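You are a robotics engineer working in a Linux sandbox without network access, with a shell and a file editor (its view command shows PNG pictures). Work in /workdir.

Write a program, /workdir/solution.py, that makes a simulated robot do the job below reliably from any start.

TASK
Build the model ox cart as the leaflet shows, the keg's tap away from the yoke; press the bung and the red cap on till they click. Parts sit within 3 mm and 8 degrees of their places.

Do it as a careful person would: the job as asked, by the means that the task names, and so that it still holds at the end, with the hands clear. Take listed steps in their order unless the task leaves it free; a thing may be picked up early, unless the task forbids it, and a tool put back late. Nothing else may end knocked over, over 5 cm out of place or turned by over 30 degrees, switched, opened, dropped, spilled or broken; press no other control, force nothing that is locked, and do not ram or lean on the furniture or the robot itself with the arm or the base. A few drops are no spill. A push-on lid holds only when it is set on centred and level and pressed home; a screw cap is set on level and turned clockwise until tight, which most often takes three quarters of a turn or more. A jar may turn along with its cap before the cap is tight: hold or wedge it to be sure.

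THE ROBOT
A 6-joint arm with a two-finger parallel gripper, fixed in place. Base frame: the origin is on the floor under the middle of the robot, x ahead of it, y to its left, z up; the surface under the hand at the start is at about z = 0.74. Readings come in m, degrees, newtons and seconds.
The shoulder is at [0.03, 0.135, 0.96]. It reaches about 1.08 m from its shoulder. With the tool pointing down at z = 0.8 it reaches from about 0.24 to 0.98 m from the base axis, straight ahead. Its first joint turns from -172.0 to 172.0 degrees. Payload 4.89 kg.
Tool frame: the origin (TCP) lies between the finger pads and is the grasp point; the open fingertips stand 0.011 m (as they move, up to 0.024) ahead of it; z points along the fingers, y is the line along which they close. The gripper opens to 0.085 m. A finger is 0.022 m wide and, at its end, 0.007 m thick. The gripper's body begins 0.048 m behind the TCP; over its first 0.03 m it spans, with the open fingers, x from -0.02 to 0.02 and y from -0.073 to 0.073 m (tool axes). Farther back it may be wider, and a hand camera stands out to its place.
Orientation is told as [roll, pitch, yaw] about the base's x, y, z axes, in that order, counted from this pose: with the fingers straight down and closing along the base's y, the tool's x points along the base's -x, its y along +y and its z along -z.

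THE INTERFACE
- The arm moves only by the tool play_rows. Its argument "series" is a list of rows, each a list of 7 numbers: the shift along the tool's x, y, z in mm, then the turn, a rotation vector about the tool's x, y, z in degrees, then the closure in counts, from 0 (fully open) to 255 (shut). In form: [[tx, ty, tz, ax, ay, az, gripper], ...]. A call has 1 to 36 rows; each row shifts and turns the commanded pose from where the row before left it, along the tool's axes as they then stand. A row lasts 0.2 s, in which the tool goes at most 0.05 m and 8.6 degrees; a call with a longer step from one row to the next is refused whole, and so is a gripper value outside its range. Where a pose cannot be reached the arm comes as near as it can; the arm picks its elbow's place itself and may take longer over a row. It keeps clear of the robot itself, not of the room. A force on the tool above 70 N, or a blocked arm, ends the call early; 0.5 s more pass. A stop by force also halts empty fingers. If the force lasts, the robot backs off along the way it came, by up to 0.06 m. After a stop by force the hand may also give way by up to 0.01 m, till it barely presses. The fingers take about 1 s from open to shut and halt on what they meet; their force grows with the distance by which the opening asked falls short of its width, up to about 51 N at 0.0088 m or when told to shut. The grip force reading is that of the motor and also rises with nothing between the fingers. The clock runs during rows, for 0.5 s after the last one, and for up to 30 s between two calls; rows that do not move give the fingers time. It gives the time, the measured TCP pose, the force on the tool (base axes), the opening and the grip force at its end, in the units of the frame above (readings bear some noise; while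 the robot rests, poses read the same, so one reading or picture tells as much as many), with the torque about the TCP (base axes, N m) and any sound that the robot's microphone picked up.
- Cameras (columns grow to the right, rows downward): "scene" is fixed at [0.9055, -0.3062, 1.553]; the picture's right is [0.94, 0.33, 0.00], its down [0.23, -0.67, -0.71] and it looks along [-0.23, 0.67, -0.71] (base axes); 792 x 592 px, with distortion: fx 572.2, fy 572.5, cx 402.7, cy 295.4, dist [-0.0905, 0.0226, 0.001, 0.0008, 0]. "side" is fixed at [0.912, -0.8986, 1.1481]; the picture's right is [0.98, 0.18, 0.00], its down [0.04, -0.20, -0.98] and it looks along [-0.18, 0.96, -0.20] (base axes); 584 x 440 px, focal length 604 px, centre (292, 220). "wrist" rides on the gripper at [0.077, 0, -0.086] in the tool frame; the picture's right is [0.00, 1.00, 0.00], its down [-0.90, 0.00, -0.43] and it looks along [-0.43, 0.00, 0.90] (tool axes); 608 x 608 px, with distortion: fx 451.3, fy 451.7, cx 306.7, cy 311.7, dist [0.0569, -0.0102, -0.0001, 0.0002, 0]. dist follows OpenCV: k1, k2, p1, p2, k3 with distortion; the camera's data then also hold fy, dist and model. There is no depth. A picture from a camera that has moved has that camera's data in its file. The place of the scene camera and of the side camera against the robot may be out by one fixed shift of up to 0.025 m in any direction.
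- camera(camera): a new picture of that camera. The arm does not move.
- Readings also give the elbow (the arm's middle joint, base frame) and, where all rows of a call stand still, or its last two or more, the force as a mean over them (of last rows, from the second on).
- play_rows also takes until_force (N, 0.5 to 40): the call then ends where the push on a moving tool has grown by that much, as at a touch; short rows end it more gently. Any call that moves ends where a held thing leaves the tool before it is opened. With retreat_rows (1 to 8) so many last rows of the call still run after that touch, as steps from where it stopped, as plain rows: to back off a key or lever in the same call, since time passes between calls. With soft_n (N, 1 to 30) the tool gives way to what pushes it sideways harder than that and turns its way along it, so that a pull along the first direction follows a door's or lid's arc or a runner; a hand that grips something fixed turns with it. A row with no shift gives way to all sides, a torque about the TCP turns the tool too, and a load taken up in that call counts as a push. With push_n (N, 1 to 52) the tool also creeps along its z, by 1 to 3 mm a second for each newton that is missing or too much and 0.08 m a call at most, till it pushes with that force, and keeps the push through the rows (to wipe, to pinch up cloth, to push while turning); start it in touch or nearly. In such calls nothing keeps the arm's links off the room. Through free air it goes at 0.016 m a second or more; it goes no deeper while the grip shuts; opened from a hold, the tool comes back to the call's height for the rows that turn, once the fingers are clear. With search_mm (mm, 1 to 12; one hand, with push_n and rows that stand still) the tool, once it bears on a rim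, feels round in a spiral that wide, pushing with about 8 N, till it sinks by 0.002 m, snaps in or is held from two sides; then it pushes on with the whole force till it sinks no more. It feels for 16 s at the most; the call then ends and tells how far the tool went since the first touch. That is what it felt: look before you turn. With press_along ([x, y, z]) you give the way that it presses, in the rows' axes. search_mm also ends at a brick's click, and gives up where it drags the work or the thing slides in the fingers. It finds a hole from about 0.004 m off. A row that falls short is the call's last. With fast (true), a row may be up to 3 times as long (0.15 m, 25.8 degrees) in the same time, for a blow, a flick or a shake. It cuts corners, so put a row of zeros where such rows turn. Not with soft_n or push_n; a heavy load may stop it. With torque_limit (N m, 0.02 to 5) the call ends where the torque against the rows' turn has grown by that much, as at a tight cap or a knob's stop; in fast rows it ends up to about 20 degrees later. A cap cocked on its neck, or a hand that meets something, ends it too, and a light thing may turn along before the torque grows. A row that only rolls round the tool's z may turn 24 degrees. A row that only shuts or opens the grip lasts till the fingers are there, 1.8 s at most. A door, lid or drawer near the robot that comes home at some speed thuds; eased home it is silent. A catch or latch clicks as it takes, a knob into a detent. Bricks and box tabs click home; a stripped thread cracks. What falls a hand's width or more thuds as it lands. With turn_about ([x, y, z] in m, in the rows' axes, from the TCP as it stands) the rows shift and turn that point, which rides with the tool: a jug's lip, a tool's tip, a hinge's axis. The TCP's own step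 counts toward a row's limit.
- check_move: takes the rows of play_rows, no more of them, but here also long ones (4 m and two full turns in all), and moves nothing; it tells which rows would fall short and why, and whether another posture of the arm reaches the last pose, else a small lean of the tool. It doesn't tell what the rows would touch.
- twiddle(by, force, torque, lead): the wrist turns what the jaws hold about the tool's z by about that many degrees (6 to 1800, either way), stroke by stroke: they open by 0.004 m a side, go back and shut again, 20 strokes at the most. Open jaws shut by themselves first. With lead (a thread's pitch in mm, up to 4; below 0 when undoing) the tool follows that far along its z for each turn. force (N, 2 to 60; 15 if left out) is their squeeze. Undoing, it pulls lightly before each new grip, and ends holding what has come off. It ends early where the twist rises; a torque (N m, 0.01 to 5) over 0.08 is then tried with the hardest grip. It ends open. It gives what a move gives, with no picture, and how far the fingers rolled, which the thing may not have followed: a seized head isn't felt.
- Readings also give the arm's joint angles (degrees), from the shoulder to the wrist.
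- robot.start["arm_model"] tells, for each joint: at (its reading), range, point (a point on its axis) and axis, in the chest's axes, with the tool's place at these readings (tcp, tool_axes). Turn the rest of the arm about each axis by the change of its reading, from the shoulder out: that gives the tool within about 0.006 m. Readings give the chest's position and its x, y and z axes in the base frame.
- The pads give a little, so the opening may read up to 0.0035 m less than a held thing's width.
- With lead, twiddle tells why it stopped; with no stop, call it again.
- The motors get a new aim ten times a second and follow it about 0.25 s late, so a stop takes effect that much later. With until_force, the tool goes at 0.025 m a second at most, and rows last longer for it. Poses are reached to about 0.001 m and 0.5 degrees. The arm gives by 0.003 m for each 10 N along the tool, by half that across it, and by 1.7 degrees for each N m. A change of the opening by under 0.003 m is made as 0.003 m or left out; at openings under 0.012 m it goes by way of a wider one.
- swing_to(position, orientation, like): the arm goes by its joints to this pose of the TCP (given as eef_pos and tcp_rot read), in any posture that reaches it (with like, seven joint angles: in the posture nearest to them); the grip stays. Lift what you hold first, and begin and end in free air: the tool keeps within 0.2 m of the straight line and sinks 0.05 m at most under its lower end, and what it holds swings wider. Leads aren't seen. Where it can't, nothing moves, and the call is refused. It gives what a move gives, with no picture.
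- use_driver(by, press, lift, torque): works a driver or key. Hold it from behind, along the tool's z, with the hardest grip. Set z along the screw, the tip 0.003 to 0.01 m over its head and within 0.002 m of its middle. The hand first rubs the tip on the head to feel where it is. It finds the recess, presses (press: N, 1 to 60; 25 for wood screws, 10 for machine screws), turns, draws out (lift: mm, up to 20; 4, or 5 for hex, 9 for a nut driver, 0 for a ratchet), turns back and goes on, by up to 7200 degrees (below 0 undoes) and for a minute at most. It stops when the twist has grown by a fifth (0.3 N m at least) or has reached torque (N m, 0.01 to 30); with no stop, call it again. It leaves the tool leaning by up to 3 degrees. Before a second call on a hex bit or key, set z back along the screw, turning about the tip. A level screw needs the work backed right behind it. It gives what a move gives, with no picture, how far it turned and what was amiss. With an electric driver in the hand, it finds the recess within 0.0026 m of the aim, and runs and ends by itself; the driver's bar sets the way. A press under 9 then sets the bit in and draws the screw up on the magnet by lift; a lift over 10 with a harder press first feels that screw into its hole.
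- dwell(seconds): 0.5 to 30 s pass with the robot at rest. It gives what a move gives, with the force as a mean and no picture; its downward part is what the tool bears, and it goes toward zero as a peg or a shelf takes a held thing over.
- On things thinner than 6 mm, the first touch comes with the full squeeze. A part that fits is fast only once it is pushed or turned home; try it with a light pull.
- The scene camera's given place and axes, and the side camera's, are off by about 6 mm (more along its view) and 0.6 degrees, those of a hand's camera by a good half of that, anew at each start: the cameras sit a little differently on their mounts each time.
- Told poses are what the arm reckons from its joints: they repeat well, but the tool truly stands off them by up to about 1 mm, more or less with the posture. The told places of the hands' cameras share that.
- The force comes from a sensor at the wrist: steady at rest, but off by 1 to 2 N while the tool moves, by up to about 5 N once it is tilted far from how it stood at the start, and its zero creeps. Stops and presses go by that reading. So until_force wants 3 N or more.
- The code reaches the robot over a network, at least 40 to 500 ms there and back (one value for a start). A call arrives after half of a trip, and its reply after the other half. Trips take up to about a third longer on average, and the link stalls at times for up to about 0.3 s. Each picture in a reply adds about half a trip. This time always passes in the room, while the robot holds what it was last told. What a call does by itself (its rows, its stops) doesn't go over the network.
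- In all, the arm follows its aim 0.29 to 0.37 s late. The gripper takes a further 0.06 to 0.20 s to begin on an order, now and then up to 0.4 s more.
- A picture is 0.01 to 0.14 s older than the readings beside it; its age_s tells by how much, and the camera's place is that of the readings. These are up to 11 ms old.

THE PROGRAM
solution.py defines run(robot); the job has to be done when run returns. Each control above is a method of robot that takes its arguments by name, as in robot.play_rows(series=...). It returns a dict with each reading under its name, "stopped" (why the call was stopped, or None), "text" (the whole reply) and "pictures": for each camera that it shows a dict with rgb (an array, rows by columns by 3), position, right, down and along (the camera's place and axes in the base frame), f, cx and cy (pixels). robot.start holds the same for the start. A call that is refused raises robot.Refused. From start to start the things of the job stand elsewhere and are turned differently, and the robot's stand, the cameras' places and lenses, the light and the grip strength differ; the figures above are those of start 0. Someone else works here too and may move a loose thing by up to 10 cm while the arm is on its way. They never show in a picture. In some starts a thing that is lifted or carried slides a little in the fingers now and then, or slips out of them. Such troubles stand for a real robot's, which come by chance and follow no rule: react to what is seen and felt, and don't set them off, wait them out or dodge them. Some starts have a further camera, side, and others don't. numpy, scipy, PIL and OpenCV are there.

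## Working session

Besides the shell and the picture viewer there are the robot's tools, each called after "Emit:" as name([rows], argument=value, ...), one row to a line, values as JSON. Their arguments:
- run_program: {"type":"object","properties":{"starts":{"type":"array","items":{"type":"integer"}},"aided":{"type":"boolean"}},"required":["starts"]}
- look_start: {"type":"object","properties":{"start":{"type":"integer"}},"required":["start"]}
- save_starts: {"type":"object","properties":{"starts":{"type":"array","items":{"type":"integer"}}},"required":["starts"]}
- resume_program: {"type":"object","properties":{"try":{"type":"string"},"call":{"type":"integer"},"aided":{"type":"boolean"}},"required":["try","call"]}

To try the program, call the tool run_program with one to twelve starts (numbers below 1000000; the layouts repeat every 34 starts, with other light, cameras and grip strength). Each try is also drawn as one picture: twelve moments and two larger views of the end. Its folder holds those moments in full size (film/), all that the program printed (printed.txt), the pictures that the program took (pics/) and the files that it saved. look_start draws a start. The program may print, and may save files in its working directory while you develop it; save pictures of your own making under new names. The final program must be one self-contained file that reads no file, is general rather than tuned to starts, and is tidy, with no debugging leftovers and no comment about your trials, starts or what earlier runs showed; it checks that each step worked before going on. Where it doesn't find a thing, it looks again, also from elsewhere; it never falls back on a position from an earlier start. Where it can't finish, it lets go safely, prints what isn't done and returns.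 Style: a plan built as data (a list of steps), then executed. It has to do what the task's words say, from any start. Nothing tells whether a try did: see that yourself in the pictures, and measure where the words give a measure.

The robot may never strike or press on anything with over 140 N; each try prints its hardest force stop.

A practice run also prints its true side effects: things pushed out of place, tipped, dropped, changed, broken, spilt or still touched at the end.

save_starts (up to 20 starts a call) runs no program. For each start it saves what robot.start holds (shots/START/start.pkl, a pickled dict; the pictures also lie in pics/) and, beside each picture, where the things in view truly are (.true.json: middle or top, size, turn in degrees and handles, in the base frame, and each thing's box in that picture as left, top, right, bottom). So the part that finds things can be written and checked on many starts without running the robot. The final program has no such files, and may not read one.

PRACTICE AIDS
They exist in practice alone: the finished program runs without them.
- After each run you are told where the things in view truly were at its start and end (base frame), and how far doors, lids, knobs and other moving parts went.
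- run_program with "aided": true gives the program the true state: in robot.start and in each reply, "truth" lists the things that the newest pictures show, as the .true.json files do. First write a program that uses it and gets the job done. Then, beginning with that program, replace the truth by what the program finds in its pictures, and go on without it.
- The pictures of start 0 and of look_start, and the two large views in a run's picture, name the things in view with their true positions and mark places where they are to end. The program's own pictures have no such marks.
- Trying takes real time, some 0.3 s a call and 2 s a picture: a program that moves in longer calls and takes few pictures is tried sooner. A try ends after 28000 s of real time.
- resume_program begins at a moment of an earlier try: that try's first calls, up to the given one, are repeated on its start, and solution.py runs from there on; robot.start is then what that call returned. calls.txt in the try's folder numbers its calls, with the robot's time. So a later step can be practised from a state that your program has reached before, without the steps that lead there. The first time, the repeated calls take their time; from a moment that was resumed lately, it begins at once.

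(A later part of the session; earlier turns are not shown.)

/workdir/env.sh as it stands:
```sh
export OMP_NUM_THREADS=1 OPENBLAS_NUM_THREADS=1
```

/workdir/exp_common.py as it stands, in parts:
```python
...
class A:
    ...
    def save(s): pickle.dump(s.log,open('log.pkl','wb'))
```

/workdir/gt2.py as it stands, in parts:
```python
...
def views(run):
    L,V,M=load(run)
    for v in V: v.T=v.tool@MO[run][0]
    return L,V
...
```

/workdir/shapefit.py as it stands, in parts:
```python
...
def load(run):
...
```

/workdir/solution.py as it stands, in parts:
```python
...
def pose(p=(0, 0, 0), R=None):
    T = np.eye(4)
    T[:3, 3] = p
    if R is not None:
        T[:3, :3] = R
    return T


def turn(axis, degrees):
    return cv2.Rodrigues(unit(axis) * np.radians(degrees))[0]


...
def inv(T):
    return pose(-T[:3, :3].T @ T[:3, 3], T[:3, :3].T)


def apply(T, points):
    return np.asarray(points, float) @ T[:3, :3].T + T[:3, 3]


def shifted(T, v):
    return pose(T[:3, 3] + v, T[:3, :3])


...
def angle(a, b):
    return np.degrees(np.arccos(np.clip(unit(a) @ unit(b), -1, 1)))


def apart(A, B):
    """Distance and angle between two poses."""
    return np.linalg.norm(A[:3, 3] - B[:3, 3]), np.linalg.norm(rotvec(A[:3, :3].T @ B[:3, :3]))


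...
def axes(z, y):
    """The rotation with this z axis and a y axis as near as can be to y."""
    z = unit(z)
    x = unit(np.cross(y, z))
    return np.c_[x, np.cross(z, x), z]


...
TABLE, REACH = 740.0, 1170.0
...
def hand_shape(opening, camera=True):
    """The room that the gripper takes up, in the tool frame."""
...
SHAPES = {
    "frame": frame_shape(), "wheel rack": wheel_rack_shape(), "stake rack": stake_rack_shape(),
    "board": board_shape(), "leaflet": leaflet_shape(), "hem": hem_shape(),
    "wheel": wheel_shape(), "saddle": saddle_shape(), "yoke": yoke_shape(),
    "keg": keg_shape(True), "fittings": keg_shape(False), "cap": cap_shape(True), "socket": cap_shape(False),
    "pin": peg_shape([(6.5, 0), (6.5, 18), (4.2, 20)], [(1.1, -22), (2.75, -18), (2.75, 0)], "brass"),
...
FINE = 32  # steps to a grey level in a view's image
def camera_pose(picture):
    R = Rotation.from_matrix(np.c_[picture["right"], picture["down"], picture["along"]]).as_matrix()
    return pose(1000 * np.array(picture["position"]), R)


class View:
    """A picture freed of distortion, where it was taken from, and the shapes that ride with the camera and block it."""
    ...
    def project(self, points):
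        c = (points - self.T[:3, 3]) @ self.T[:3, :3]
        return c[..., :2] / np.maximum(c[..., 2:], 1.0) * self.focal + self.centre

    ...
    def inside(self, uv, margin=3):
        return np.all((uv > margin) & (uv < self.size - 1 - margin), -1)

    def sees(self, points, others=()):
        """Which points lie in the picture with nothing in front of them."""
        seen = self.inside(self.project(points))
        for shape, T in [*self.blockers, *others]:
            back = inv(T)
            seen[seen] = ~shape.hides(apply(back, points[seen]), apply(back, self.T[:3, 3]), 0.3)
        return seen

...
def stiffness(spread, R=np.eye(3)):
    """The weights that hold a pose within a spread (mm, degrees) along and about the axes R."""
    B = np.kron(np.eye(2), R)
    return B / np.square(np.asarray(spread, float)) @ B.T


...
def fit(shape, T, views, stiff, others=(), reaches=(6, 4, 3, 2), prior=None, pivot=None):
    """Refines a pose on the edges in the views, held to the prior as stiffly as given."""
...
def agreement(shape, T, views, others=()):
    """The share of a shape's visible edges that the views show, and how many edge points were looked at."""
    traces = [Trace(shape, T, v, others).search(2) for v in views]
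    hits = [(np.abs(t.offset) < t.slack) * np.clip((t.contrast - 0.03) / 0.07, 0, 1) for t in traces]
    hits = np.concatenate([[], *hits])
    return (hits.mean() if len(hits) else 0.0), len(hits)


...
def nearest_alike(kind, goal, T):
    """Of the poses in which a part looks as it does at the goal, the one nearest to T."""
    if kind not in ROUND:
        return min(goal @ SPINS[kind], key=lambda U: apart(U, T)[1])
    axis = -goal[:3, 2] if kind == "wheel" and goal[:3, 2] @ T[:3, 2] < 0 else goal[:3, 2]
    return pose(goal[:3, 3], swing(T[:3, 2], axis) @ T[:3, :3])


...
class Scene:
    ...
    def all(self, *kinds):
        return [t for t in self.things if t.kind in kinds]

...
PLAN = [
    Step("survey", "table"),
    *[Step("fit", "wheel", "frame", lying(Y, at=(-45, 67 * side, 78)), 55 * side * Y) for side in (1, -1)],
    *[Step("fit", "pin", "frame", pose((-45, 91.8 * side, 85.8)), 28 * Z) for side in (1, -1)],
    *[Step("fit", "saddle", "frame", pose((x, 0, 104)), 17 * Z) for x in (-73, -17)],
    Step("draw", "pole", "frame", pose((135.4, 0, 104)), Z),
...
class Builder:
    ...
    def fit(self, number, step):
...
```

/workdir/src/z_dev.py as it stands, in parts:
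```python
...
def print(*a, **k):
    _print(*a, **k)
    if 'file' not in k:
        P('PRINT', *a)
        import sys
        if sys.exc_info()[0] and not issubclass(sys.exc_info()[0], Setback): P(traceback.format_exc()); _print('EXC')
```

Emit:
run_program(starts=[1000,1001,1002,1003,1004,1005,1006,1007,1008,1009], aided=false)

```text
start 1000: the program ran to its end; ended at 1227 s after 521 calls; force stops 0; side effects: none; picture: runs/035_start1000/film.png
truly, at the start (base frame, m): cart frame middle [0.498, 0.369, 0.803], turned -154.0 degrees; cart wheel middle [0.215, 0.504, 0.805], turned -68.0 degrees; linchpin middle [0.682, 0.57, 0.746], turned -120.0 degrees; cart wheel middle [0.285, 0.532, 0.805], turned -68.0 degrees; linchpin middle [0.389, 0.572, 0.746], turned -18.0 degrees; stake middle [0.31, 0.795, 0.799], turned -33.0 degrees; stake middle [0.353, 0.768, 0.799], turned -33.0 degrees; stake middle [0.395, 0.741, 0.799], turned -33.0 degrees; stake middle [0.284, 0.753, 0.799], turned -33.0 degrees; stake middle [0.326, 0.726, 0.799], turned -33.0 degrees; stake middle [0.368, 0.699, 0.799], turned -33.0 degrees; keg saddle middle [0.944, 0.216, 0.756], turned -154.0 degrees; keg saddle middle [0.888, 0.036, 0.756], turned -76.0 degrees; little keg middle [0.715, 0.244, 0.787], turned -35.0 degrees; yoke middle [0.805, 0.118, 0.788], turned -35.0 degrees; bung middle [0.806, 0.309, 0.749], turned -24.0 degrees
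truly, at the end (base frame, m): cart frame middle [0.498, 0.369, 0.803], turned -154.0 degrees; cart wheel middle [0.568, 0.327, 0.817], turned 26.0 degrees; linchpin middle [0.578, 0.305, 0.825], turned -153.0 degrees; cart wheel middle [0.51, 0.448, 0.817], turned 26.0 degrees; linchpin middle [0.499, 0.471, 0.825], turned 71.0 degrees; stake middle [0.499, 0.324, 0.875], turned -139.0 degrees; stake middle [0.557, 0.351, 0.875], turned -64.0 degrees; stake middle [0.614, 0.379, 0.875], turned -139.0 degrees; stake middle [0.463, 0.398, 0.875], turned -109.0 degrees; stake middle [0.521, 0.425, 0.875], turned -64.0 degrees; stake middle [0.579, 0.452, 0.875], turned -109.0 degrees; keg saddle middle [0.514, 0.376, 0.849], turned -154.0 degrees; keg saddle middle [0.564, 0.4, 0.849], turned 27.0 degrees; little keg middle [0.551, 0.394, 0.88], turned -155.0 degrees; yoke middle [0.376, 0.311, 0.84], turned -155.0 degrees; bung middle [0.54, 0.389, 0.913], turned -39.0 degrees
The ox cart is built.

start 1001: the program ran to its end; ended at 1267 s after 455 calls; force stops 0; side effects: none; picture: runs/035_start1001/film.png
truly, at the start (base frame, m): cart frame middle [0.471, 0.43, 0.803], turned 23.0 degrees; cart wheel middle [0.172, 0.485, 0.805], turned -47.0 degrees; linchpin middle [0.433, 0.654, 0.746], turned -42.0 degrees; cart wheel middle [0.227, 0.537, 0.805], turned -47.0 degrees; linchpin middle [0.341, 0.758, 0.746], turned 58.0 degrees; stake middle [0.238, 0.766, 0.799], turned -61.0 degrees; stake middle [0.262, 0.723, 0.799], turned -61.0 degrees; stake middle [0.287, 0.679, 0.799], turned -61.0 degrees; stake middle [0.194, 0.742, 0.799], turned -61.0 degrees; stake middle [0.219, 0.698, 0.799], turned -61.0 degrees; stake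 middle [0.243, 0.655, 0.799], turned -61.0 degrees; keg saddle middle [0.769, 0.065, 0.756], turned -58.0 degrees; keg saddle middle [0.668, 0.097, 0.756], turned 36.0 degrees; little keg middle [0.557, 0.174, 0.768], turned 93.0 degrees; yoke middle [0.788, 0.196, 0.788], turned -42.0 degrees; bung middle [0.756, 0.394, 0.749], turned -47.0 degrees
truly, at the end (base frame, m): cart frame middle [0.471, 0.43, 0.803], turned 23.0 degrees; cart wheel middle [0.456, 0.351, 0.817], turned -157.0 degrees; linchpin middle [0.465, 0.329, 0.825], turned -90.0 degrees; cart wheel middle [0.403, 0.474, 0.817], turned -157.0 degrees; linchpin middle [0.394, 0.497, 0.825], turned 23.0 degrees; stake middle [0.387, 0.349, 0.875], turned 38.0 degrees; stake middle [0.413, 0.451, 0.875], turned 113.0 degrees; stake middle [0.472, 0.475, 0.875], turned 75.0 degrees; stake middle [0.355, 0.425, 0.875], turned 38.0 degrees; stake middle [0.446, 0.375, 0.875], turned 113.0 degrees; stake middle [0.504, 0.4, 0.875], turned 38.0 degrees; keg saddle middle [0.404, 0.401, 0.849], turned 23.0 degrees; keg saddle middle [0.455, 0.423, 0.849], turned -157.0 degrees; little keg middle [0.419, 0.408, 0.88], turned 23.0 degrees; yoke middle [0.595, 0.483, 0.84], turned 23.0 degrees; bung middle [0.43, 0.413, 0.913], turned 128.0 degrees
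fit pin: the arm was stopped on its way
The ox cart is built.

start 1002: the program ran to its end; ended at 1216 s after 467 calls; force stops 0; side effects: none; picture: runs/035_start1002/film.png
truly, at the start (base frame, m): cart frame middle [0.562, 0.384, 0.803], turned -36.0 degrees; cart wheel middle [0.291, 0.496, 0.805], turned -48.0 degrees; linchpin middle [0.257, 0.384, 0.746], turned -157.0 degrees; cart wheel middle [0.348, 0.547, 0.805], turned -48.0 degrees; linchpin middle [0.511, 0.628, 0.746], turned 43.0 degrees; stake middle [0.363, 0.752, 0.799], turned -58.0 degrees; stake middle [0.39, 0.709, 0.799], turned -58.0 degrees; stake middle [0.416, 0.667, 0.799], turned -58.0 degrees; stake middle [0.321, 0.725, 0.799], turned -58.0 degrees; stake middle [0.347, 0.683, 0.799], turned -58.0 degrees; stake middle [0.374, 0.641, 0.799], turned -58.0 degrees; keg saddle middle [0.853, -0.021, 0.747], turned 57.0 degrees; keg saddle middle [0.39, 0.312, 0.756], turned -98.0 degrees; little keg middle [0.797, 0.277, 0.786], turned -124.0 degrees; yoke middle [0.907, 0.098, 0.788], turned -34.0 degrees; bung middle [0.66, 0.097, 0.749], turned 19.0 degrees
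truly, at the end (base frame, m): cart frame middle [0.562, 0.384, 0.803], turned -36.0 degrees; cart wheel middle [0.486, 0.357, 0.817], turned 143.0 degrees; linchpin middle [0.472, 0.338, 0.825], turned 174.0 degrees; cart wheel middle [0.566, 0.465, 0.817], turned -36.0 degrees; linchpin middle [0.58, 0.483, 0.825], turned -141.0 degrees; stake middle [0.45, 0.416, 0.875], turned 7.0 degrees; stake middle [0.554, 0.34, 0.875], turned -21.0 degrees; stake middle [0.602, 0.406, 0.875], turned -21.0 degrees; stake middle [0.501, 0.378, 0.875], turned 54.0 degrees; stake middle [0.499, 0.481, 0.875], turned -7.0 degrees; stake middle [0.551, 0.444, 0.875], turned 54.0 degrees; keg saddle middle [0.504, 0.428, 0.849], turned -36.0 degrees; keg saddle middle [0.549, 0.394, 0.849], turned 144.0 degrees; little keg middle [0.517, 0.418, 0.88], turned -36.0 degrees; yoke middle [0.671, 0.304, 0.84], turned -36.0 degrees; bung middle [0.527, 0.411, 0.913], turned 51.0 degrees
The ox cart is built.

start 1003: the program ran to its end; ended at 1149 s after 436 calls; force stops 0; side effects: none; picture: runs/035_start1003/film.png
truly, at the start (base frame, m): cart frame middle [0.566, 0.51, 0.803], turned 137.0 degrees; cart wheel middle [0.243, 0.511, 0.805], turned -45.0 degrees; linchpin middle [0.426, 0.421, 0.746], turned -88.0 degrees; cart wheel middle [0.297, 0.564, 0.805], turned -45.0 degrees; linchpin middle [0.422, 0.783, 0.746], turned -114.0 degrees; stake middle [0.294, 0.83, 0.799], turned -59.0 degrees; stake middle [0.319, 0.787, 0.799], turned -59.0 degrees; stake middle [0.345, 0.745, 0.799], turned -59.0 degrees; stake middle [0.251, 0.805, 0.799], turned -59.0 degrees; stake middle [0.276, 0.762, 0.799], turned -59.0 degrees; stake middle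 [0.302, 0.719, 0.799], turned -59.0 degrees; keg saddle middle [0.877, 0.346, 0.756], turned -31.0 degrees; keg saddle middle [0.779, 0.428, 0.756], turned 54.0 degrees; little keg middle [0.762, 0.341, 0.787], turned -45.0 degrees; yoke middle [0.831, 0.202, 0.788], turned -45.0 degrees; bung middle [0.693, 0.153, 0.749], turned -103.0 degrees
truly, at the end (base frame, m): cart frame middle [0.566, 0.51, 0.803], turned 137.0 degrees; cart wheel middle [0.553, 0.43, 0.817], turned -43.0 degrees; linchpin middle [0.662, 0.546, 0.825], turned -44.0 degrees; cart wheel middle [0.645, 0.528, 0.817], turned -43.0 degrees; linchpin middle [0.537, 0.413, 0.825], turned 139.0 degrees; stake middle [0.571, 0.449, 0.875], turned 46.0 degrees; stake middle [0.58, 0.552, 0.875], turned 152.0 degrees; stake middle [0.673, 0.465, 0.875], turned 152.0 degrees; stake middle [0.525, 0.493, 0.875], turned 106.0 degrees; stake middle [0.618, 0.406, 0.875], turned 125.0 degrees; stake middle [0.628, 0.509, 0.875], turned 47.0 degrees; keg saddle middle [0.578, 0.498, 0.849], turned -43.0 degrees; keg saddle middle [0.62, 0.46, 0.849], turned 137.0 degrees; little keg middle [0.608, 0.471, 0.88], turned 137.0 degrees; yoke middle [0.467, 0.602, 0.84], turned 137.0 degrees; bung middle [0.6, 0.479, 0.913], turned -44.0 degrees
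The ox cart is built.

start 1004: the program ran to its end; ended at 1252 s after 497 calls; force stops 0; side effects: none; picture: runs/035_start1004/film.png
truly, at the start (base frame, m): cart frame middle [0.601, 0.529, 0.803], turned 55.0 degrees; cart wheel middle [0.327, 0.582, 0.805], turned -57.0 degrees; linchpin middle [0.524, 0.851, 0.746], turned -4.0 degrees; cart wheel middle [0.391, 0.624, 0.805], turned -57.0 degrees; linchpin middle [0.363, 0.914, 0.746], turned -19.0 degrees; stake middle [0.38, 0.832, 0.799], turned -48.0 degrees; stake middle [0.413, 0.795, 0.799], turned -48.0 degrees; stake middle [0.447, 0.757, 0.799], turned -48.0 degrees; stake middle [0.343, 0.798, 0.799], turned -48.0 degrees; stake middle [0.376, 0.761, 0.799], turned -48.0 degrees; stake middle [0.409, 0.724, 0.799], turned -48.0 degrees; keg saddle middle [1.0, 0.383, 0.756], turned 65.0 degrees; keg saddle middle [0.797, 0.154, 0.756], turned -64.0 degrees; little keg middle [0.675, 0.245, 0.768], turned 51.0 degrees; yoke middle [0.937, 0.237, 0.788], turned -45.0 degrees; bung middle [0.956, 0.148, 0.749], turned 86.0 degrees
truly, at the end (base frame, m): cart frame middle [0.601, 0.529, 0.803], turned 55.0 degrees; cart wheel middle [0.52, 0.531, 0.817], turned -125.0 degrees; linchpin middle [0.651, 0.439, 0.825], turned -80.0 degrees; cart wheel middle [0.63, 0.454, 0.817], turned -125.0 degrees; linchpin middle [0.5, 0.544, 0.825], turned -35.0 degrees; stake middle [0.506, 0.463, 0.875], turned 54.0 degrees; stake middle [0.541, 0.516, 0.875], turned 131.0 degrees; stake middle [0.646, 0.521, 0.875], turned 85.0 degrees; stake middle [0.572, 0.417, 0.875], turned 29.0 degrees; stake middle [0.608, 0.469, 0.875], turned 145.0 degrees; stake middle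 [0.578, 0.568, 0.875], turned 70.0 degrees; keg saddle middle [0.56, 0.469, 0.849], turned 55.0 degrees; keg saddle middle [0.592, 0.515, 0.849], turned 55.0 degrees; little keg middle [0.57, 0.483, 0.88], turned 55.0 degrees; yoke middle [0.679, 0.64, 0.84], turned -125.0 degrees; bung middle [0.577, 0.493, 0.913], turned 100.0 degrees
fit pin: the arm was stopped on its way
The ox cart is built.

start 1005: the program ran to its end; ended at 1363 s after 572 calls; force stops 0; side effects: none; picture: runs/035_start1005/film.png
truly, at the start (base frame, m): cart frame middle [0.431, 0.516, 0.803], turned -142.0 degrees; cart wheel middle [0.185, 0.59, 0.805], turned -36.0 degrees; linchpin middle [0.326, 0.702, 0.746], turned 178.0 degrees; cart wheel middle [0.23, 0.651, 0.805], turned -36.0 degrees; linchpin middle [0.253, 0.733, 0.746], turned -169.0 degrees; stake middle [0.302, 0.902, 0.799], turned -8.0 degrees; stake middle [0.352, 0.895, 0.799], turned -8.0 degrees; stake middle [0.401, 0.888, 0.799], turned -8.0 degrees; stake middle [0.296, 0.852, 0.799], turned -8.0 degrees; stake middle [0.345, 0.845, 0.799], turned -8.0 degrees; stake middle [0.395, 0.838, 0.799], turned -8.0 degrees; keg saddle middle [0.661, 0.506, 0.747], turned -116.0 degrees; keg saddle middle [0.702, 0.52, 0.756], turned -143.0 degrees; little keg middle [0.616, 0.456, 0.768], turned 164.0 degrees; yoke middle [0.814, 0.246, 0.788], turned -49.0 degrees; yoke cap middle [0.783, 0.291, 0.768], turned -103.0 degrees
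truly, at the end (base frame, m): cart frame middle [0.431, 0.516, 0.803], turned -142.0 degrees; cart wheel middle [0.507, 0.492, 0.817], turned 38.0 degrees; linchpin middle [0.409, 0.615, 0.825], turned 24.0 degrees; cart wheel middle [0.424, 0.597, 0.817], turned -142.0 degrees; linchpin middle [0.523, 0.472, 0.825], turned -132.0 degrees; stake middle [0.441, 0.473, 0.875], turned 38.0 degrees; stake middle [0.39, 0.537, 0.875], turned -81.0 degrees; stake middle [0.491, 0.513, 0.875], turned 53.0 degrees; stake middle [0.44, 0.577, 0.875], turned -51.0 degrees; stake middle [0.542, 0.551, 0.875], turned -96.0 degrees; stake middle [0.491, 0.616, 0.875], turned -51.0 degrees; keg saddle middle [0.488, 0.561, 0.849], turned 38.0 degrees; keg saddle middle [0.444, 0.526, 0.849], turned -141.0 degrees; little keg middle [0.476, 0.552, 0.88], turned -141.0 degrees; yoke middle [0.325, 0.432, 0.84], turned -142.0 degrees; bung middle [0.466, 0.544, 0.913], turned -51.0 degrees
The ox cart is built.

start 1006: the program ran to its end; ended at 1031 s after 429 calls; force stops 0; side effects: none; picture: runs/035_start1006/film.png
truly, at the start (base frame, m): cart frame middle [0.558, 0.396, 0.803], turned -53.0 degrees; cart wheel middle [0.305, 0.503, 0.805], turned -45.0 degrees; linchpin middle [0.256, 0.645, 0.746], turned -61.0 degrees; cart wheel middle [0.359, 0.557, 0.805], turned -45.0 degrees; linchpin middle [0.665, 0.592, 0.746], turned 141.0 degrees; stake middle [0.394, 0.828, 0.799], turned -33.0 degrees; stake middle [0.436, 0.801, 0.799], turned -33.0 degrees; stake middle [0.478, 0.774, 0.799], turned -33.0 degrees; stake middle [0.366, 0.787, 0.799], turned -33.0 degrees; stake middle [0.408, 0.759, 0.799], turned -33.0 degrees; stake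 middle [0.45, 0.732, 0.799], turned -33.0 degrees; keg saddle middle [0.725, 0.071, 0.756], turned 71.0 degrees; keg saddle middle [0.992, 0.246, 0.756], turned 60.0 degrees; little keg middle [0.849, 0.257, 0.787], turned -39.0 degrees; yoke middle [0.931, 0.125, 0.788], turned -39.0 degrees; bung middle [0.923, 0.313, 0.749], turned -150.0 degrees
truly, at the end (base frame, m): cart frame middle [0.558, 0.396, 0.803], turned -53.0 degrees; cart wheel middle [0.477, 0.391, 0.817], turned -53.0 degrees; linchpin middle [0.458, 0.376, 0.825], turned 99.0 degrees; cart wheel middle [0.584, 0.472, 0.817], turned -53.0 degrees; linchpin middle [0.603, 0.487, 0.825], turned -20.0 degrees; stake middle [0.498, 0.406, 0.875], turned 37.0 degrees; stake middle [0.537, 0.355, 0.875], turned -38.0 degrees; stake middle [0.602, 0.405, 0.875], turned -37.0 degrees; stake middle [0.459, 0.457, 0.875], turned -38.0 degrees; stake middle [0.564, 0.456, 0.875], turned 37.0 degrees; stake middle [0.524, 0.507, 0.875], turned -23.0 degrees; keg saddle middle [0.514, 0.454, 0.849], turned 128.0 degrees; keg saddle middle [0.548, 0.409, 0.849], turned 127.0 degrees; little keg middle [0.524, 0.441, 0.88], turned -53.0 degrees; yoke middle [0.639, 0.288, 0.84], turned -53.0 degrees; bung middle [0.531, 0.432, 0.913], turned -127.0 degrees
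The ox cart is built.

start 1007: the program ran to its end; ended at 1192 s after 492 calls; force stops 0; side effects: none; picture: runs/035_start1007/film.png
truly, at the start (base frame, m): cart frame middle [0.663, 0.481, 0.803], turned -43.0 degrees; cart wheel middle [0.333, 0.516, 0.805], turned -52.0 degrees; linchpin middle [0.295, 0.662, 0.746], turned -8.0 degrees; cart wheel middle [0.392, 0.563, 0.805], turned -52.0 degrees; linchpin middle [0.391, 0.709, 0.746], turned 53.0 degrees; stake middle [0.495, 0.833, 0.799], turned -50.0 degrees; stake middle [0.527, 0.795, 0.799], turned -50.0 degrees; stake middle [0.559, 0.756, 0.799], turned -50.0 degrees; stake middle [0.456, 0.801, 0.799], turned -50.0 degrees; stake middle [0.488, 0.762, 0.799], turned -50.0 degrees; stake middle [0.52, 0.724, 0.799], turned -50.0 degrees; keg saddle middle [0.473, 0.339, 0.756], turned -5.0 degrees; keg saddle middle [0.571, 0.301, 0.756], turned 35.0 degrees; little keg middle [0.763, 0.317, 0.769], turned -137.0 degrees; yoke middle [0.869, 0.083, 0.788], turned -52.0 degrees; bung middle [0.631, 0.239, 0.749], turned 51.0 degrees
truly, at the end (base frame, m): cart frame middle [0.663, 0.481, 0.803], turned -43.0 degrees; cart wheel middle [0.584, 0.462, 0.817], turned -43.0 degrees; linchpin middle [0.568, 0.444, 0.825], turned -149.0 degrees; cart wheel middle [0.676, 0.561, 0.817], turned -43.0 degrees; linchpin middle [0.693, 0.579, 0.825], turned -49.0 degrees; stake middle [0.555, 0.525, 0.875], turned 17.0 degrees; stake middle [0.649, 0.439, 0.875], turned 1.0 degrees; stake middle [0.659, 0.542, 0.875], turned -102.0 degrees; stake middle [0.603, 0.482, 0.875], turned 15.0 degrees; stake middle [0.611, 0.585, 0.875], turned -28.0 degrees; stake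 middle [0.706, 0.499, 0.875], turned -28.0 degrees; keg saddle middle [0.61, 0.531, 0.849], turned -43.0 degrees; keg saddle middle [0.651, 0.493, 0.849], turned -43.0 degrees; little keg middle [0.622, 0.52, 0.88], turned -43.0 degrees; yoke middle [0.762, 0.389, 0.84], turned -43.0 degrees; bung middle [0.631, 0.512, 0.913], turned -131.0 degrees
fit pin: the fingers did not get hold of the pin
The ox cart is built.

start 1008: the program ran to its end; ended at 1341 s after 478 calls; force stops 0; side effects: none; picture: runs/035_start1008/film.png
truly, at the start (base frame, m): cart frame middle [0.447, 0.435, 0.803], turned -46.0 degrees; cart wheel middle [0.189, 0.578, 0.805], turned -51.0 degrees; linchpin middle [0.373, 0.722, 0.746], turned 168.0 degrees; cart wheel middle [0.249, 0.626, 0.805], turned -51.0 degrees; linchpin middle [0.519, 0.643, 0.746], turned -46.0 degrees; stake middle [0.389, 0.887, 0.799], turned -28.0 degrees; stake middle [0.433, 0.864, 0.799], turned -28.0 degrees; stake middle [0.477, 0.84, 0.799], turned -28.0 degrees; stake middle [0.365, 0.843, 0.799], turned -28.0 degrees; stake middle [0.409, 0.82, 0.799], turned -28.0 degrees; stake middle [0.454, 0.796, 0.799], turned -28.0 degrees; keg saddle middle [0.658, 0.119, 0.756], turned 143.0 degrees; keg saddle middle [0.683, 0.439, 0.756], turned 105.0 degrees; little keg middle [0.588, 0.21, 0.768], turned 131.0 degrees; yoke middle [0.831, 0.202, 0.788], turned -45.0 degrees; bung middle [0.876, 0.171, 0.749], turned -159.0 degrees
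truly, at the end (base frame, m): cart frame middle [0.447, 0.435, 0.803], turned -46.0 degrees; cart wheel middle [0.367, 0.421, 0.817], turned -46.0 degrees; linchpin middle [0.35, 0.405, 0.825], turned 179.0 degrees; cart wheel middle [0.464, 0.514, 0.817], turned -46.0 degrees; linchpin middle [0.481, 0.531, 0.825], turned -13.0 degrees; stake middle [0.431, 0.393, 0.875], turned 134.0 degrees; stake middle [0.386, 0.438, 0.875], turned 119.0 degrees; stake middle [0.489, 0.451, 0.875], turned 179.0 degrees; stake middle [0.342, 0.484, 0.875], turned 90.0 degrees; stake middle [0.445, 0.496, 0.875], turned 44.0 degrees; stake middle [0.4, 0.542, 0.875], turned -16.0 degrees; keg saddle middle [0.435, 0.448, 0.849], turned 134.0 degrees; keg saddle middle [0.396, 0.488, 0.849], turned 134.0 degrees; little keg middle [0.408, 0.476, 0.88], turned -46.0 degrees; yoke middle [0.541, 0.338, 0.84], turned -46.0 degrees; bung middle [0.417, 0.468, 0.913], turned -150.0 degrees
fit pin: the pin is not where it was
The ox cart is built.

start 1009: the program ran to its end; ended at 1339 s after 515 calls; force stops 0; side effects: none; picture: runs/035_start1009/film.png
truly, at the start (base frame, m): cart frame middle [0.633, 0.453, 0.803], turned -45.0 degrees; cart wheel middle [0.333, 0.567, 0.805], turned -25.0 degrees; linchpin middle [0.486, 0.573, 0.746], turned 122.0 degrees; cart wheel middle [0.365, 0.636, 0.805], turned -25.0 degrees; linchpin middle [0.599, 0.785, 0.746], turned 132.0 degrees; stake middle [0.39, 0.797, 0.799], turned -39.0 degrees; stake middle [0.429, 0.766, 0.799], turned -39.0 degrees; stake middle [0.468, 0.735, 0.799], turned -39.0 degrees; stake middle [0.359, 0.758, 0.799], turned -39.0 degrees; stake middle [0.398, 0.727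, 0.799], turned -39.0 degrees; stake middle [0.437, 0.696, 0.799], turned -39.0 degrees; keg saddle middle [1.019, 0.112, 0.756], turned 131.0 degrees; keg saddle middle [0.722, 0.2, 0.747], turned -6.0 degrees; little keg middle [0.851, 0.34, 0.788], turned 85.0 degrees; yoke middle [0.937, 0.166, 0.788], turned -45.0 degrees; bung middle [1.028, 0.201, 0.749], turned -56.0 degrees
truly, at the end (base frame, m): cart frame middle [0.633, 0.453, 0.803], turned -45.0 degrees; cart wheel middle [0.553, 0.437, 0.817], turned -45.0 degrees; linchpin middle [0.666, 0.55, 0.825], turned -87.0 degrees; cart wheel middle [0.648, 0.532, 0.817], turned -45.0 degrees; linchpin middle [0.536, 0.419, 0.825], turned -133.0 degrees; stake middle [0.527, 0.501, 0.875], turned -30.0 degrees; stake middle [0.618, 0.41, 0.875], turned -30.0 degrees; stake middle [0.63, 0.514, 0.875], turned 45.0 degrees; stake middle [0.572, 0.455, 0.875], turned 45.0 degrees; stake middle [0.584, 0.559, 0.875], turned -15.0 degrees; stake middle [0.675, 0.469, 0.875], turned -30.0 degrees; keg saddle middle [0.581, 0.505, 0.849], turned -45.0 degrees; keg saddle middle [0.62, 0.466, 0.849], turned 135.0 degrees; little keg middle [0.592, 0.494, 0.88], turned -45.0 degrees; yoke middle [0.728, 0.358, 0.84], turned -45.0 degrees; bung middle [0.601, 0.486, 0.913], turned -150.0 degrees
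fit pin: the pin is not where it was
The ox cart is built.
```

```bash
cd /workdir && . ./env.sh && cmp solution.py runs/035_start1000/solution.py && echo same-file; ls runs/035_start1000 runs/035_start1000/film; cat > fs.py <<'E'
import numpy as np, sys
from scipy.optimize import least_squares
# per line: start, frame x y yaw, then x y of: wheel pin wheel pin, 6 stakes, 2 saddles, keg, yoke, bung (mm), keg yaw, yoke yaw
W={'wheel':[(-45,67,78),(-45,-67,78)],'pin':[(-45,91.8,84.8),(-45,-91.8,84.8)],'saddle':[(-73,0,109),(-17,0,109)],'keg':[(-56.9,0,140)],'bung':[(-45,0,173)],'stake':[(x,y,135.5) for x in (-109,-45,19) for y in (-41,41)],'yoke':[(135.4,0,100.5)]}
K=['wheel','pin','wheel','pin']+['stake']*6+['saddle']*2+['keg','yoke','bung']
H=dict(wheel=817,pin=825,stake=875,saddle=849,keg=880,yoke=840,bung=913)
for l in open(sys.argv[1]):
    v=np.array(l.split(),float); P=v[4:34].reshape(-1,2)
    def errs(q):
        a=np.radians(q[2]); R=np.array([[np.cos(a),-np.sin(a)],[np.sin(a),np.cos(a)]]); L=(P-q[:2])@R
        return [min((np.r_[p,H[k]-740]-w for w in W[k]),key=np.linalg.norm) for p,k in zip(L,K)]
    # the frame's pose is only told to 1 mm and 1 degree: keep it within that rounding
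    q=least_squares(lambda q:np.concatenate(errs(q)),v[1:4],bounds=(v[1:4]-.5,v[1:4]+.5)).x
    def worst(q):
        o={}
        for e,k in zip(errs(q),K): o[k]=max(o.get(k,0),np.linalg.norm(e))
        return o
    print(int(v[0]),' '.join(f'{k} {d:.1f}' for k,d in worst(q).items()),'| worst with the rounded frame pose %.1f'%max(worst(v[1:4]).values()),'| keg yaw %+.0f yoke yaw %+.0f'%((v[34]-v[3]+180)%360-180,(v[35]-v[3]+90)%180-90))
E
cat > e35.txt <<'E'
1000 498 369 -154 568 327 578 305 510 448 499 471 499 324 557 351 614 379 463 398 521 425 579 452 514 376 564 400 551 394 376 311 540 389 -155 -155
1001 471 430 23 456 351 465 329 403 474 394 497 387 349 413 451 472 475 355 425 446 375 504 400 404 401 455 423 419 408 595 483 430 413 23 23
1002 562 384 -36 486 357 472 338 566 465 580 483 450 416 554 340 602 406 501 378 499 481 551 444 504 428 549 394 517 418 671 304 527 411 -36 -36
1003 566 510 137 553 430 662 546 645 528 537 413 571 449 580 552 673 465 525 493 618 406 628 509 578 498 620 460 608 471 467 602 600 479 137 137
1004 601 529 55 520 531 651 439 630 454 500 544 506 463 541 516 646 521 572 417 608 469 578 568 560 469 592 515 570 483 679 640 577 493 55 -125
1005 431 516 -142 507 492 409 615 424 597 523 472 441 473 390 537 491 513 440 577 542 551 491 616 488 561 444 526 476 552 325 432 466 544 -141 -142
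1006 558 396 -53 477 391 458 376 584 472 603 487 498 406 537 355 602 405 459 457 564 456 524 507 514 454 548 409 524 441 639 288 531 432 -53 -53
1007 663 481 -43 584 462 568 444 676 561 693 579 555 525 649 439 659 542 603 482 611 585 706 499 610 531 651 493 622 520 762 389 631 512 -43 -43
1008 447 435 -46 367 421 350 405 464 514 481 531 431 393 386 438 489 451 342 484 445 496 400 542 435 448 396 488 408 476 541 338 417 468 -46 -46
1009 633 453 -45 553 437 666 550 648 532 536 419 527 501 618 410 630 514 572 455 584 559 675 469 581 505 620 466 592 494 728 358 601 486 -45 -45
E
python fs.py e35.txt
```

```text
same-file
runs/035_start1000:
calls.txt
film
film.png
pics
printed.txt
solution.py

runs/035_start1000/film:
00_0s.png
01_36s.png
02_78s.png
03_151s.png
04_217s.png
05_278s.png
06_405s.png
07_503s.png
08_688s.png
09_948s.png
10_1056s.png
11_1227s.png
1000 wheel 1.2 pin 0.6 stake 0.9 saddle 0.4 keg 1.4 yoke 0.7 bung 1.3 | worst with the rounded frame pose 2.0 | keg yaw -1 yoke yaw -1
1001 wheel 1.0 pin 1.1 stake 1.0 saddle 0.6 keg 0.4 yoke 0.8 bung 0.7 | worst with the rounded frame pose 1.2 | keg yaw +0 yoke yaw +0
1002 wheel 1.1 pin 1.9 stake 1.0 saddle 0.6 keg 0.3 yoke 0.7 bung 0.8 | worst with the rounded frame pose 1.9 | keg yaw +0 yoke yaw +0
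1003 wheel 1.1 pin 1.1 stake 1.1 saddle 0.8 keg 0.1 yoke 0.7 bung 0.8 | worst with the rounded frame pose 1.3 | keg yaw +0 yoke yaw +0
1004 wheel 1.2 pin 0.9 stake 1.3 saddle 0.5 keg 1.3 yoke 0.6 bung 1.6 | worst with the rounded frame pose 2.0 | keg yaw +0 yoke yaw +0
1005 wheel 1.2 pin 1.2 stake 1.2 saddle 0.8 keg 0.9 yoke 0.7 bung 0.2 | worst with the rounded frame pose 1.8 | keg yaw +1 yoke yaw +0
1006 wheel 1.1 pin 0.8 stake 0.9 saddle 0.5 keg 0.6 yoke 1.0 bung 0.7 | worst with the rounded frame pose 1.6 | keg yaw +0 yoke yaw +0
1007 wheel 1.5 pin 0.6 stake 1.1 saddle 0.2 keg 0.3 yoke 0.9 bung 0.6 | worst with the rounded frame pose 1.6 | keg yaw +0 yoke yaw +0
1008 wheel 1.2 pin 1.4 stake 1.2 saddle 0.5 keg 0.7 yoke 0.6 bung 1.4 | worst with the rounded frame pose 1.5 | keg yaw +0 yoke yaw +0
1009 wheel 1.2 pin 0.8 stake 1.2 saddle 1.0 keg 0.8 yoke 0.9 bung 1.1 | worst with the rounded frame pose 1.4 | keg yaw +0 yoke yaw +0
```

View /workdir/runs/035_start1001/film.png

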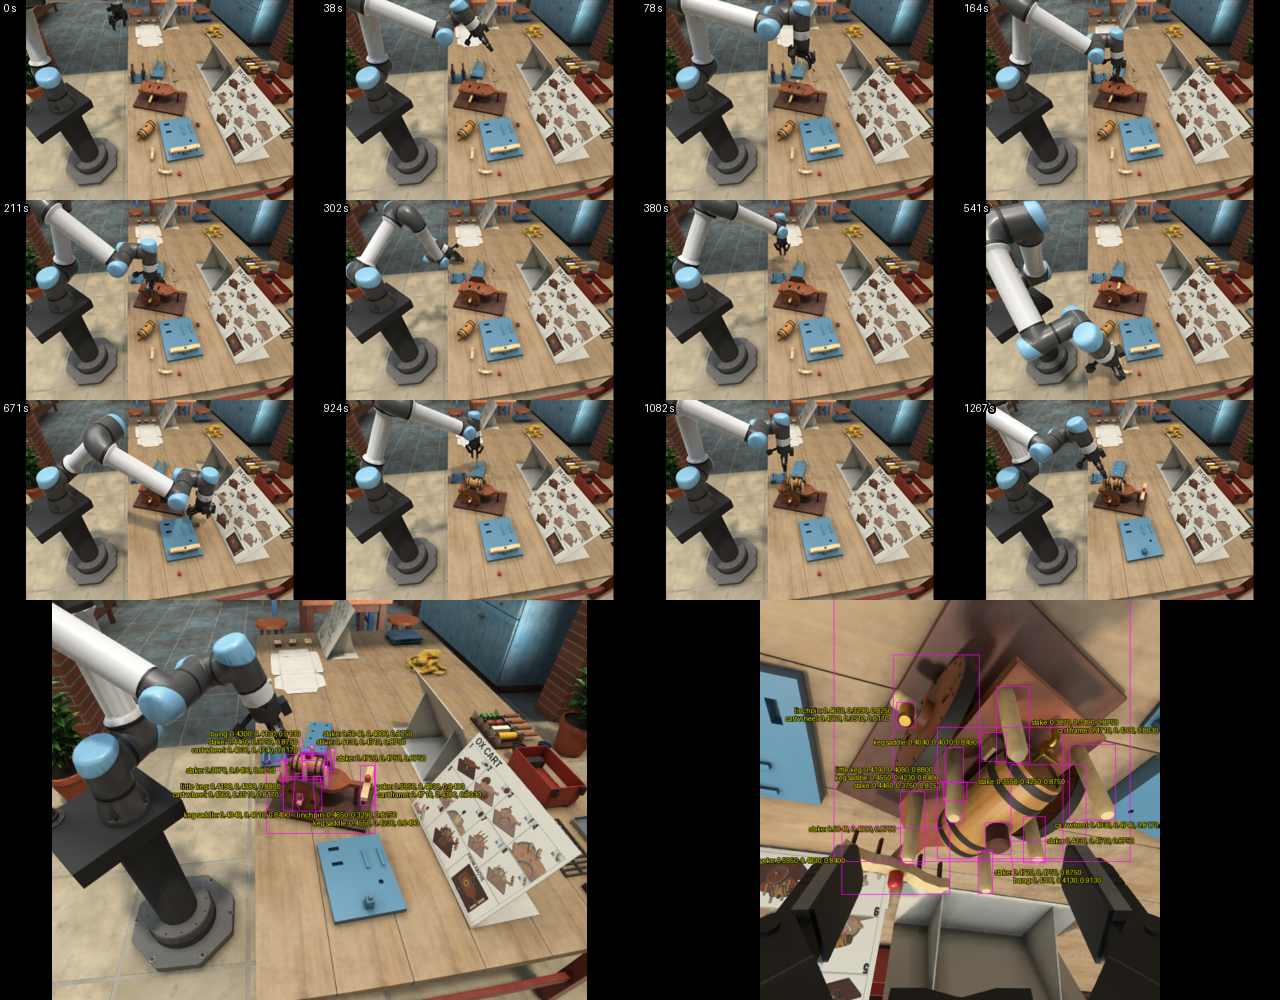

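```bash
cd /workdir && . ./env.sh && ls runs/035_start1001/pics | tail -6; f=$(ls runs/035_start1001/pics/*.json | tail -1); cat $f | tr -d ' \n' | cut -c1-600; echo; tail -3 runs/035_start1001/calls.txt; grep -vc "play_rows$\|camera$" runs/035_start100*/calls.txt; ls runs/035_start1001/pics | grep -c "wrist.png"; grep -c camera runs/035_start1001/calls.txt
```

```text
502_wrist.json
502_wrist.png
504_wrist.json
504_wrist.png
506_wrist.json
506_wrist.png
{"position":[0.3656,0.2479,1.0499],"right":[-0.8641,0.5034,0.0027],"down":[0.3553,0.6063,0.7115],"along":[0.3566,0.6157,-0.7027],"f":451.3,"cx":306.7,"cy":311.7,"fy":451.7,"dist":[0.0569,-0.0102,-0.0001,0.0002,0],"model":"radial","age_s":0.015}

453 1261.2 s camera
454 1266.0 s play_rows
455 1266.3 s camera
runs/035_start1000/calls.txt:0
runs/035_start1001/calls.txt:0
runs/035_start1002/calls.txt:0
runs/035_start1003/calls.txt:0
runs/035_start1004/calls.txt:0
runs/035_start1005/calls.txt:0
runs/035_start1006/calls.txt:0
runs/035_start1007/calls.txt:0
runs/035_start1008/calls.txt:0
runs/035_start1009/calls.txt:0
106
105
```

```bash
cd /workdir && . ./env.sh && cat > fc.py <<'E'
import sys,glob,json
from solution import *
from PIL import Image
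run,ends=sys.argv[1],sys.argv[2]; tiles=[]
for l in open(ends):
    v=np.array(l.split(),float); s=int(v[0]); F=pose((v[1],v[2],TABLE),turn(Z,v[3]))
    files=sorted(glob.glob(f'runs/{run}_start{s}/pics/*_wrist.json'))[-5:]
    parts=[(st.kind,F@st.place) for st in PLAN if st.action=='fit' and st.host=='frame']+[('bung',F@pose((-45,0,168.5)))]
    bodies=[(SHAPES[k],T) for k,T in parts]; views=[]
    for f in files:
        p=json.load(open(f)); p['rgb']=np.array(Image.open(f[:-4]+'png').convert('RGB')); C=camera_pose(p)
        tool=C@inv(pose((77,0,-86),axes((-.43,0,.9),(-.9,0,-.43))))
        w=View(p,C,tool,[(hand_shape(85,False),tool)])
        best=[]
        for d in [(0,0,0),(4,0,0),(-4,0,0),(0,4,0),(0,-4,0)]:
            G=fit(SHAPES['frame'],shifted(F,np.array(d,float)),[w],stiffness((5,5,5,.8,.8,.8)),bodies,(10,8,5,3,2,2),F); best.append((agreement(SHAPES['frame'],G,[w],bodies)[0],G))
        a,G=max(best,key=lambda b:b[0]); D=F@inv(G); w.T=D@w.T; w.blockers=[(hand_shape(85,False),D@tool)]
        if a>0.55: views.append(w)
    out={}
    for i,(k,T) in enumerate(parts):
        if k=='saddle': continue
        others=bodies[:i]+bodies[i+1:]+[(SHAPES['frame'],F)]; tr=[]
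        for up in ((0,3,6) if k in('cap','bung') else (0,)):
            U=fit(SHAPES[k],shifted(T,up*Z),views,stiffness((3,3,3,6,6,6)),others,(6,4,3,2,2)); tr.append((agreement(SHAPES[k],U,views,others)[0],U))
        a,U=max(tr,key=lambda t:t[0]); tilt=apart(nearest_alike(k,T,U),U)[1]
        if k=='cap': cap=(apply(inv(F),apply(U,SHAPES[k].middle))-(135.4,0,128),tilt,a); capT=U
        out[k]=max(out.get(k,0),tilt)
    print(s,len(views),'cap off',cap[0].round(1),'tilt %.1f agree %.2f |'%cap[1:],' '.join(f'{k} {t:.1f}' for k,t in out.items() if k!='cap'))
    c=apply(capT,(0,0,4)); ok=[w for w in views if w.sees(c[None]+12*Z,bodies[:-3]).all() and w.inside(w.project(c),25)]
    w=max(ok,key=lambda w:angle(w.T[:3,3]-c,Z)); u=w.project(c)
    t=cv2.resize(cv2.getRectSubPix(np.uint8(w.image//FINE),(110,110),tuple(map(float,u))),(240,240),interpolation=cv2.INTER_CUBIC); cv2.putText(t,str(s),(4,18),0,.6,(255,255,0),2); tiles.append(t)
Image.fromarray(np.vstack([np.hstack(tiles[:5]),np.hstack(tiles[5:])])).save('v/caps.png')
E
python fc.py 035 e35.txt
```

```text
1000 5 cap off [ 0.  -0.   1.3] tilt 0.4 agree 0.73 | wheel 0.1 pin 4.8 keg 0.8 stake 0.2 yoke 0.4 bung 0.3
1001 5 cap off [0.  0.  1.2] tilt 1.0 agree 0.72 | wheel 0.5 pin 5.1 keg 1.5 stake 1.4 yoke 0.3 bung 2.0
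1002 5 cap off [-0.  -0.1  1.2] tilt 0.4 agree 0.76 | wheel 0.5 pin 6.2 keg 0.7 stake 0.2 yoke 0.3 bung 0.4
1003 5 cap off [-0.  -0.   1.1] tilt 0.8 agree 0.76 | wheel 0.3 pin 3.2 keg 0.3 stake 0.2 yoke 0.3 bung 1.0
1004 5 cap off [0.  0.  1.2] tilt 0.4 agree 0.66 | wheel 0.3 pin 2.9 keg 0.5 stake 0.3 yoke 0.4 bung 0.4
1005 5 cap off [0.1 0.1 1.2] tilt 0.6 agree 0.69 | wheel 0.1 pin 4.0 keg 0.9 stake 0.2 yoke 0.3 bung 0.3
1006 5 cap off [-0.1 -0.   1.2] tilt 1.5 agree 0.66 | wheel 0.3 pin 5.3 keg 1.1 stake 0.3 yoke 3.4 bung 0.1
1007 5 cap off [-0.2  0.2  1.1] tilt 2.2 agree 0.72 | wheel 0.1 pin 4.4 keg 0.7 stake 0.8 yoke 0.7 bung 0.4
1008 5 cap off [-0.1 -0.1  1.5] tilt 1.5 agree 0.71 | wheel 0.3 pin 4.3 keg 0.7 stake 0.6 yoke 0.9 bung 0.6
1009 5 cap off [-0.  -0.1  1.2] tilt 1.2 agree 0.72 | wheel 0.9 pin 5.2 keg 0.2 stake 0.3 yoke 0.4 bung 0.7
```

View /workdir/v/caps.png

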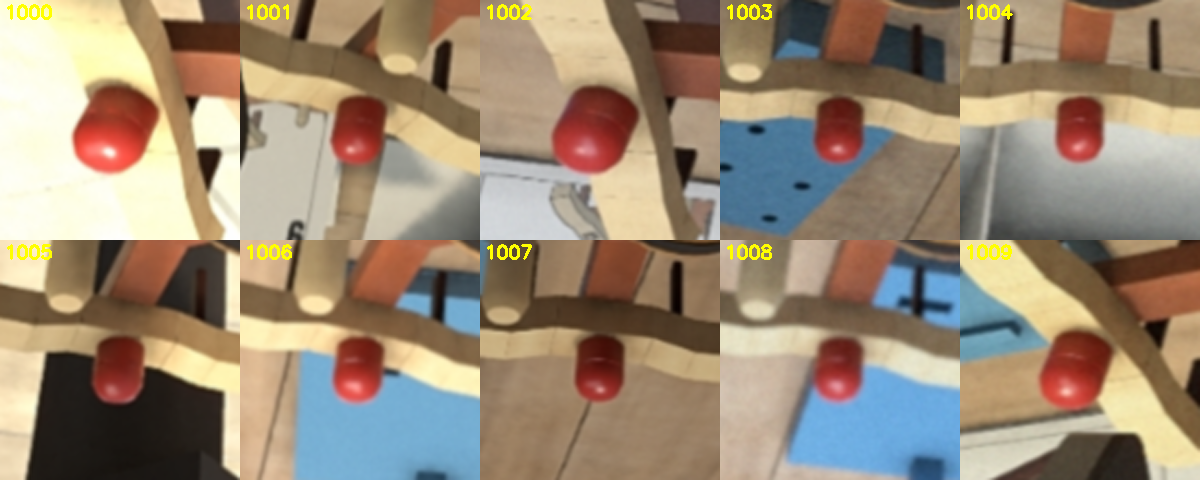

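```bash
cd /workdir && . ./env.sh && cat > e34.txt <<'E'
45 478 432 -125
47 441 428 -48
49 471 430 23
50 562 384 -36
51 567 511 137
53 431 516 -141
54 558 396 -53
56 447 435 -46
57 633 453 -45
58 668 431 -50
E
python fc.py 034 e34.txt | cut -d'|' -f1; grep -c "heard: snap" runs/034_start*/log.txt | tr '\n' ' '
cat > cs.py <<'E'
import sys,glob,cv2,numpy as np
rows=[]
for a in sys.argv[1:]:
    s,lo,hi=map(int,a.split(':')); fs=sorted(glob.glob(f'runs/035_start{s}/pics/*_wrist.png'))[lo:hi]; T=[]
    for i,f in enumerate(fs):
        t=cv2.resize(cv2.imread(f)[60:520,74:534],(150,150),interpolation=cv2.INTER_AREA); cv2.putText(t,f'{s}:{lo+i}',(2,12),0,.4,(0,255,255),1); T.append(t)
    T+=[np.zeros_like(T[0])]*(-len(T)%10); rows+=[np.hstack(T[i:i+10]) for i in range(0,len(T),10)]
cv2.imwrite('v/cs.png',np.vstack(rows))
E
python cs.py 1001:27:47 1004:27:47 1007:27:47
```

```text
45 5 cap off [ 0.  -0.   1.2] tilt 0.2 agree 0.75 
47 5 cap off [-0.1  0.   1.1] tilt 0.4 agree 0.73 
49 5 cap off [-0.1 -0.1  1.2] tilt 0.4 agree 0.73 
50 5 cap off [ 0.  -0.   1.1] tilt 1.3 agree 0.73 
51 5 cap off [ 0.  -0.   1.4] tilt 0.4 agree 0.71 
53 5 cap off [-0.   0.   1.2] tilt 0.9 agree 0.71 
54 5 cap off [-0.   0.1  1.2] tilt 0.2 agree 0.72 
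56 5 cap off [0.  0.  1.2] tilt 0.2 agree 0.74 
57 5 cap off [0.1 0.1 1.2] tilt 0.2 agree 0.72 
58 5 cap off [0.  0.1 1.1] tilt 0.3 agree 0.73 
runs/034_start45/log.txt:2 runs/034_start47/log.txt:2 runs/034_start49/log.txt:2 runs/034_start50/log.txt:2 runs/034_start51/log.txt:2 runs/034_start53/log.txt:2 runs/034_start54/log.txt:2 runs/034_start56/log.txt:2 runs/034_start57/log.txt:2 runs/034_start58/log.txt:2 
```

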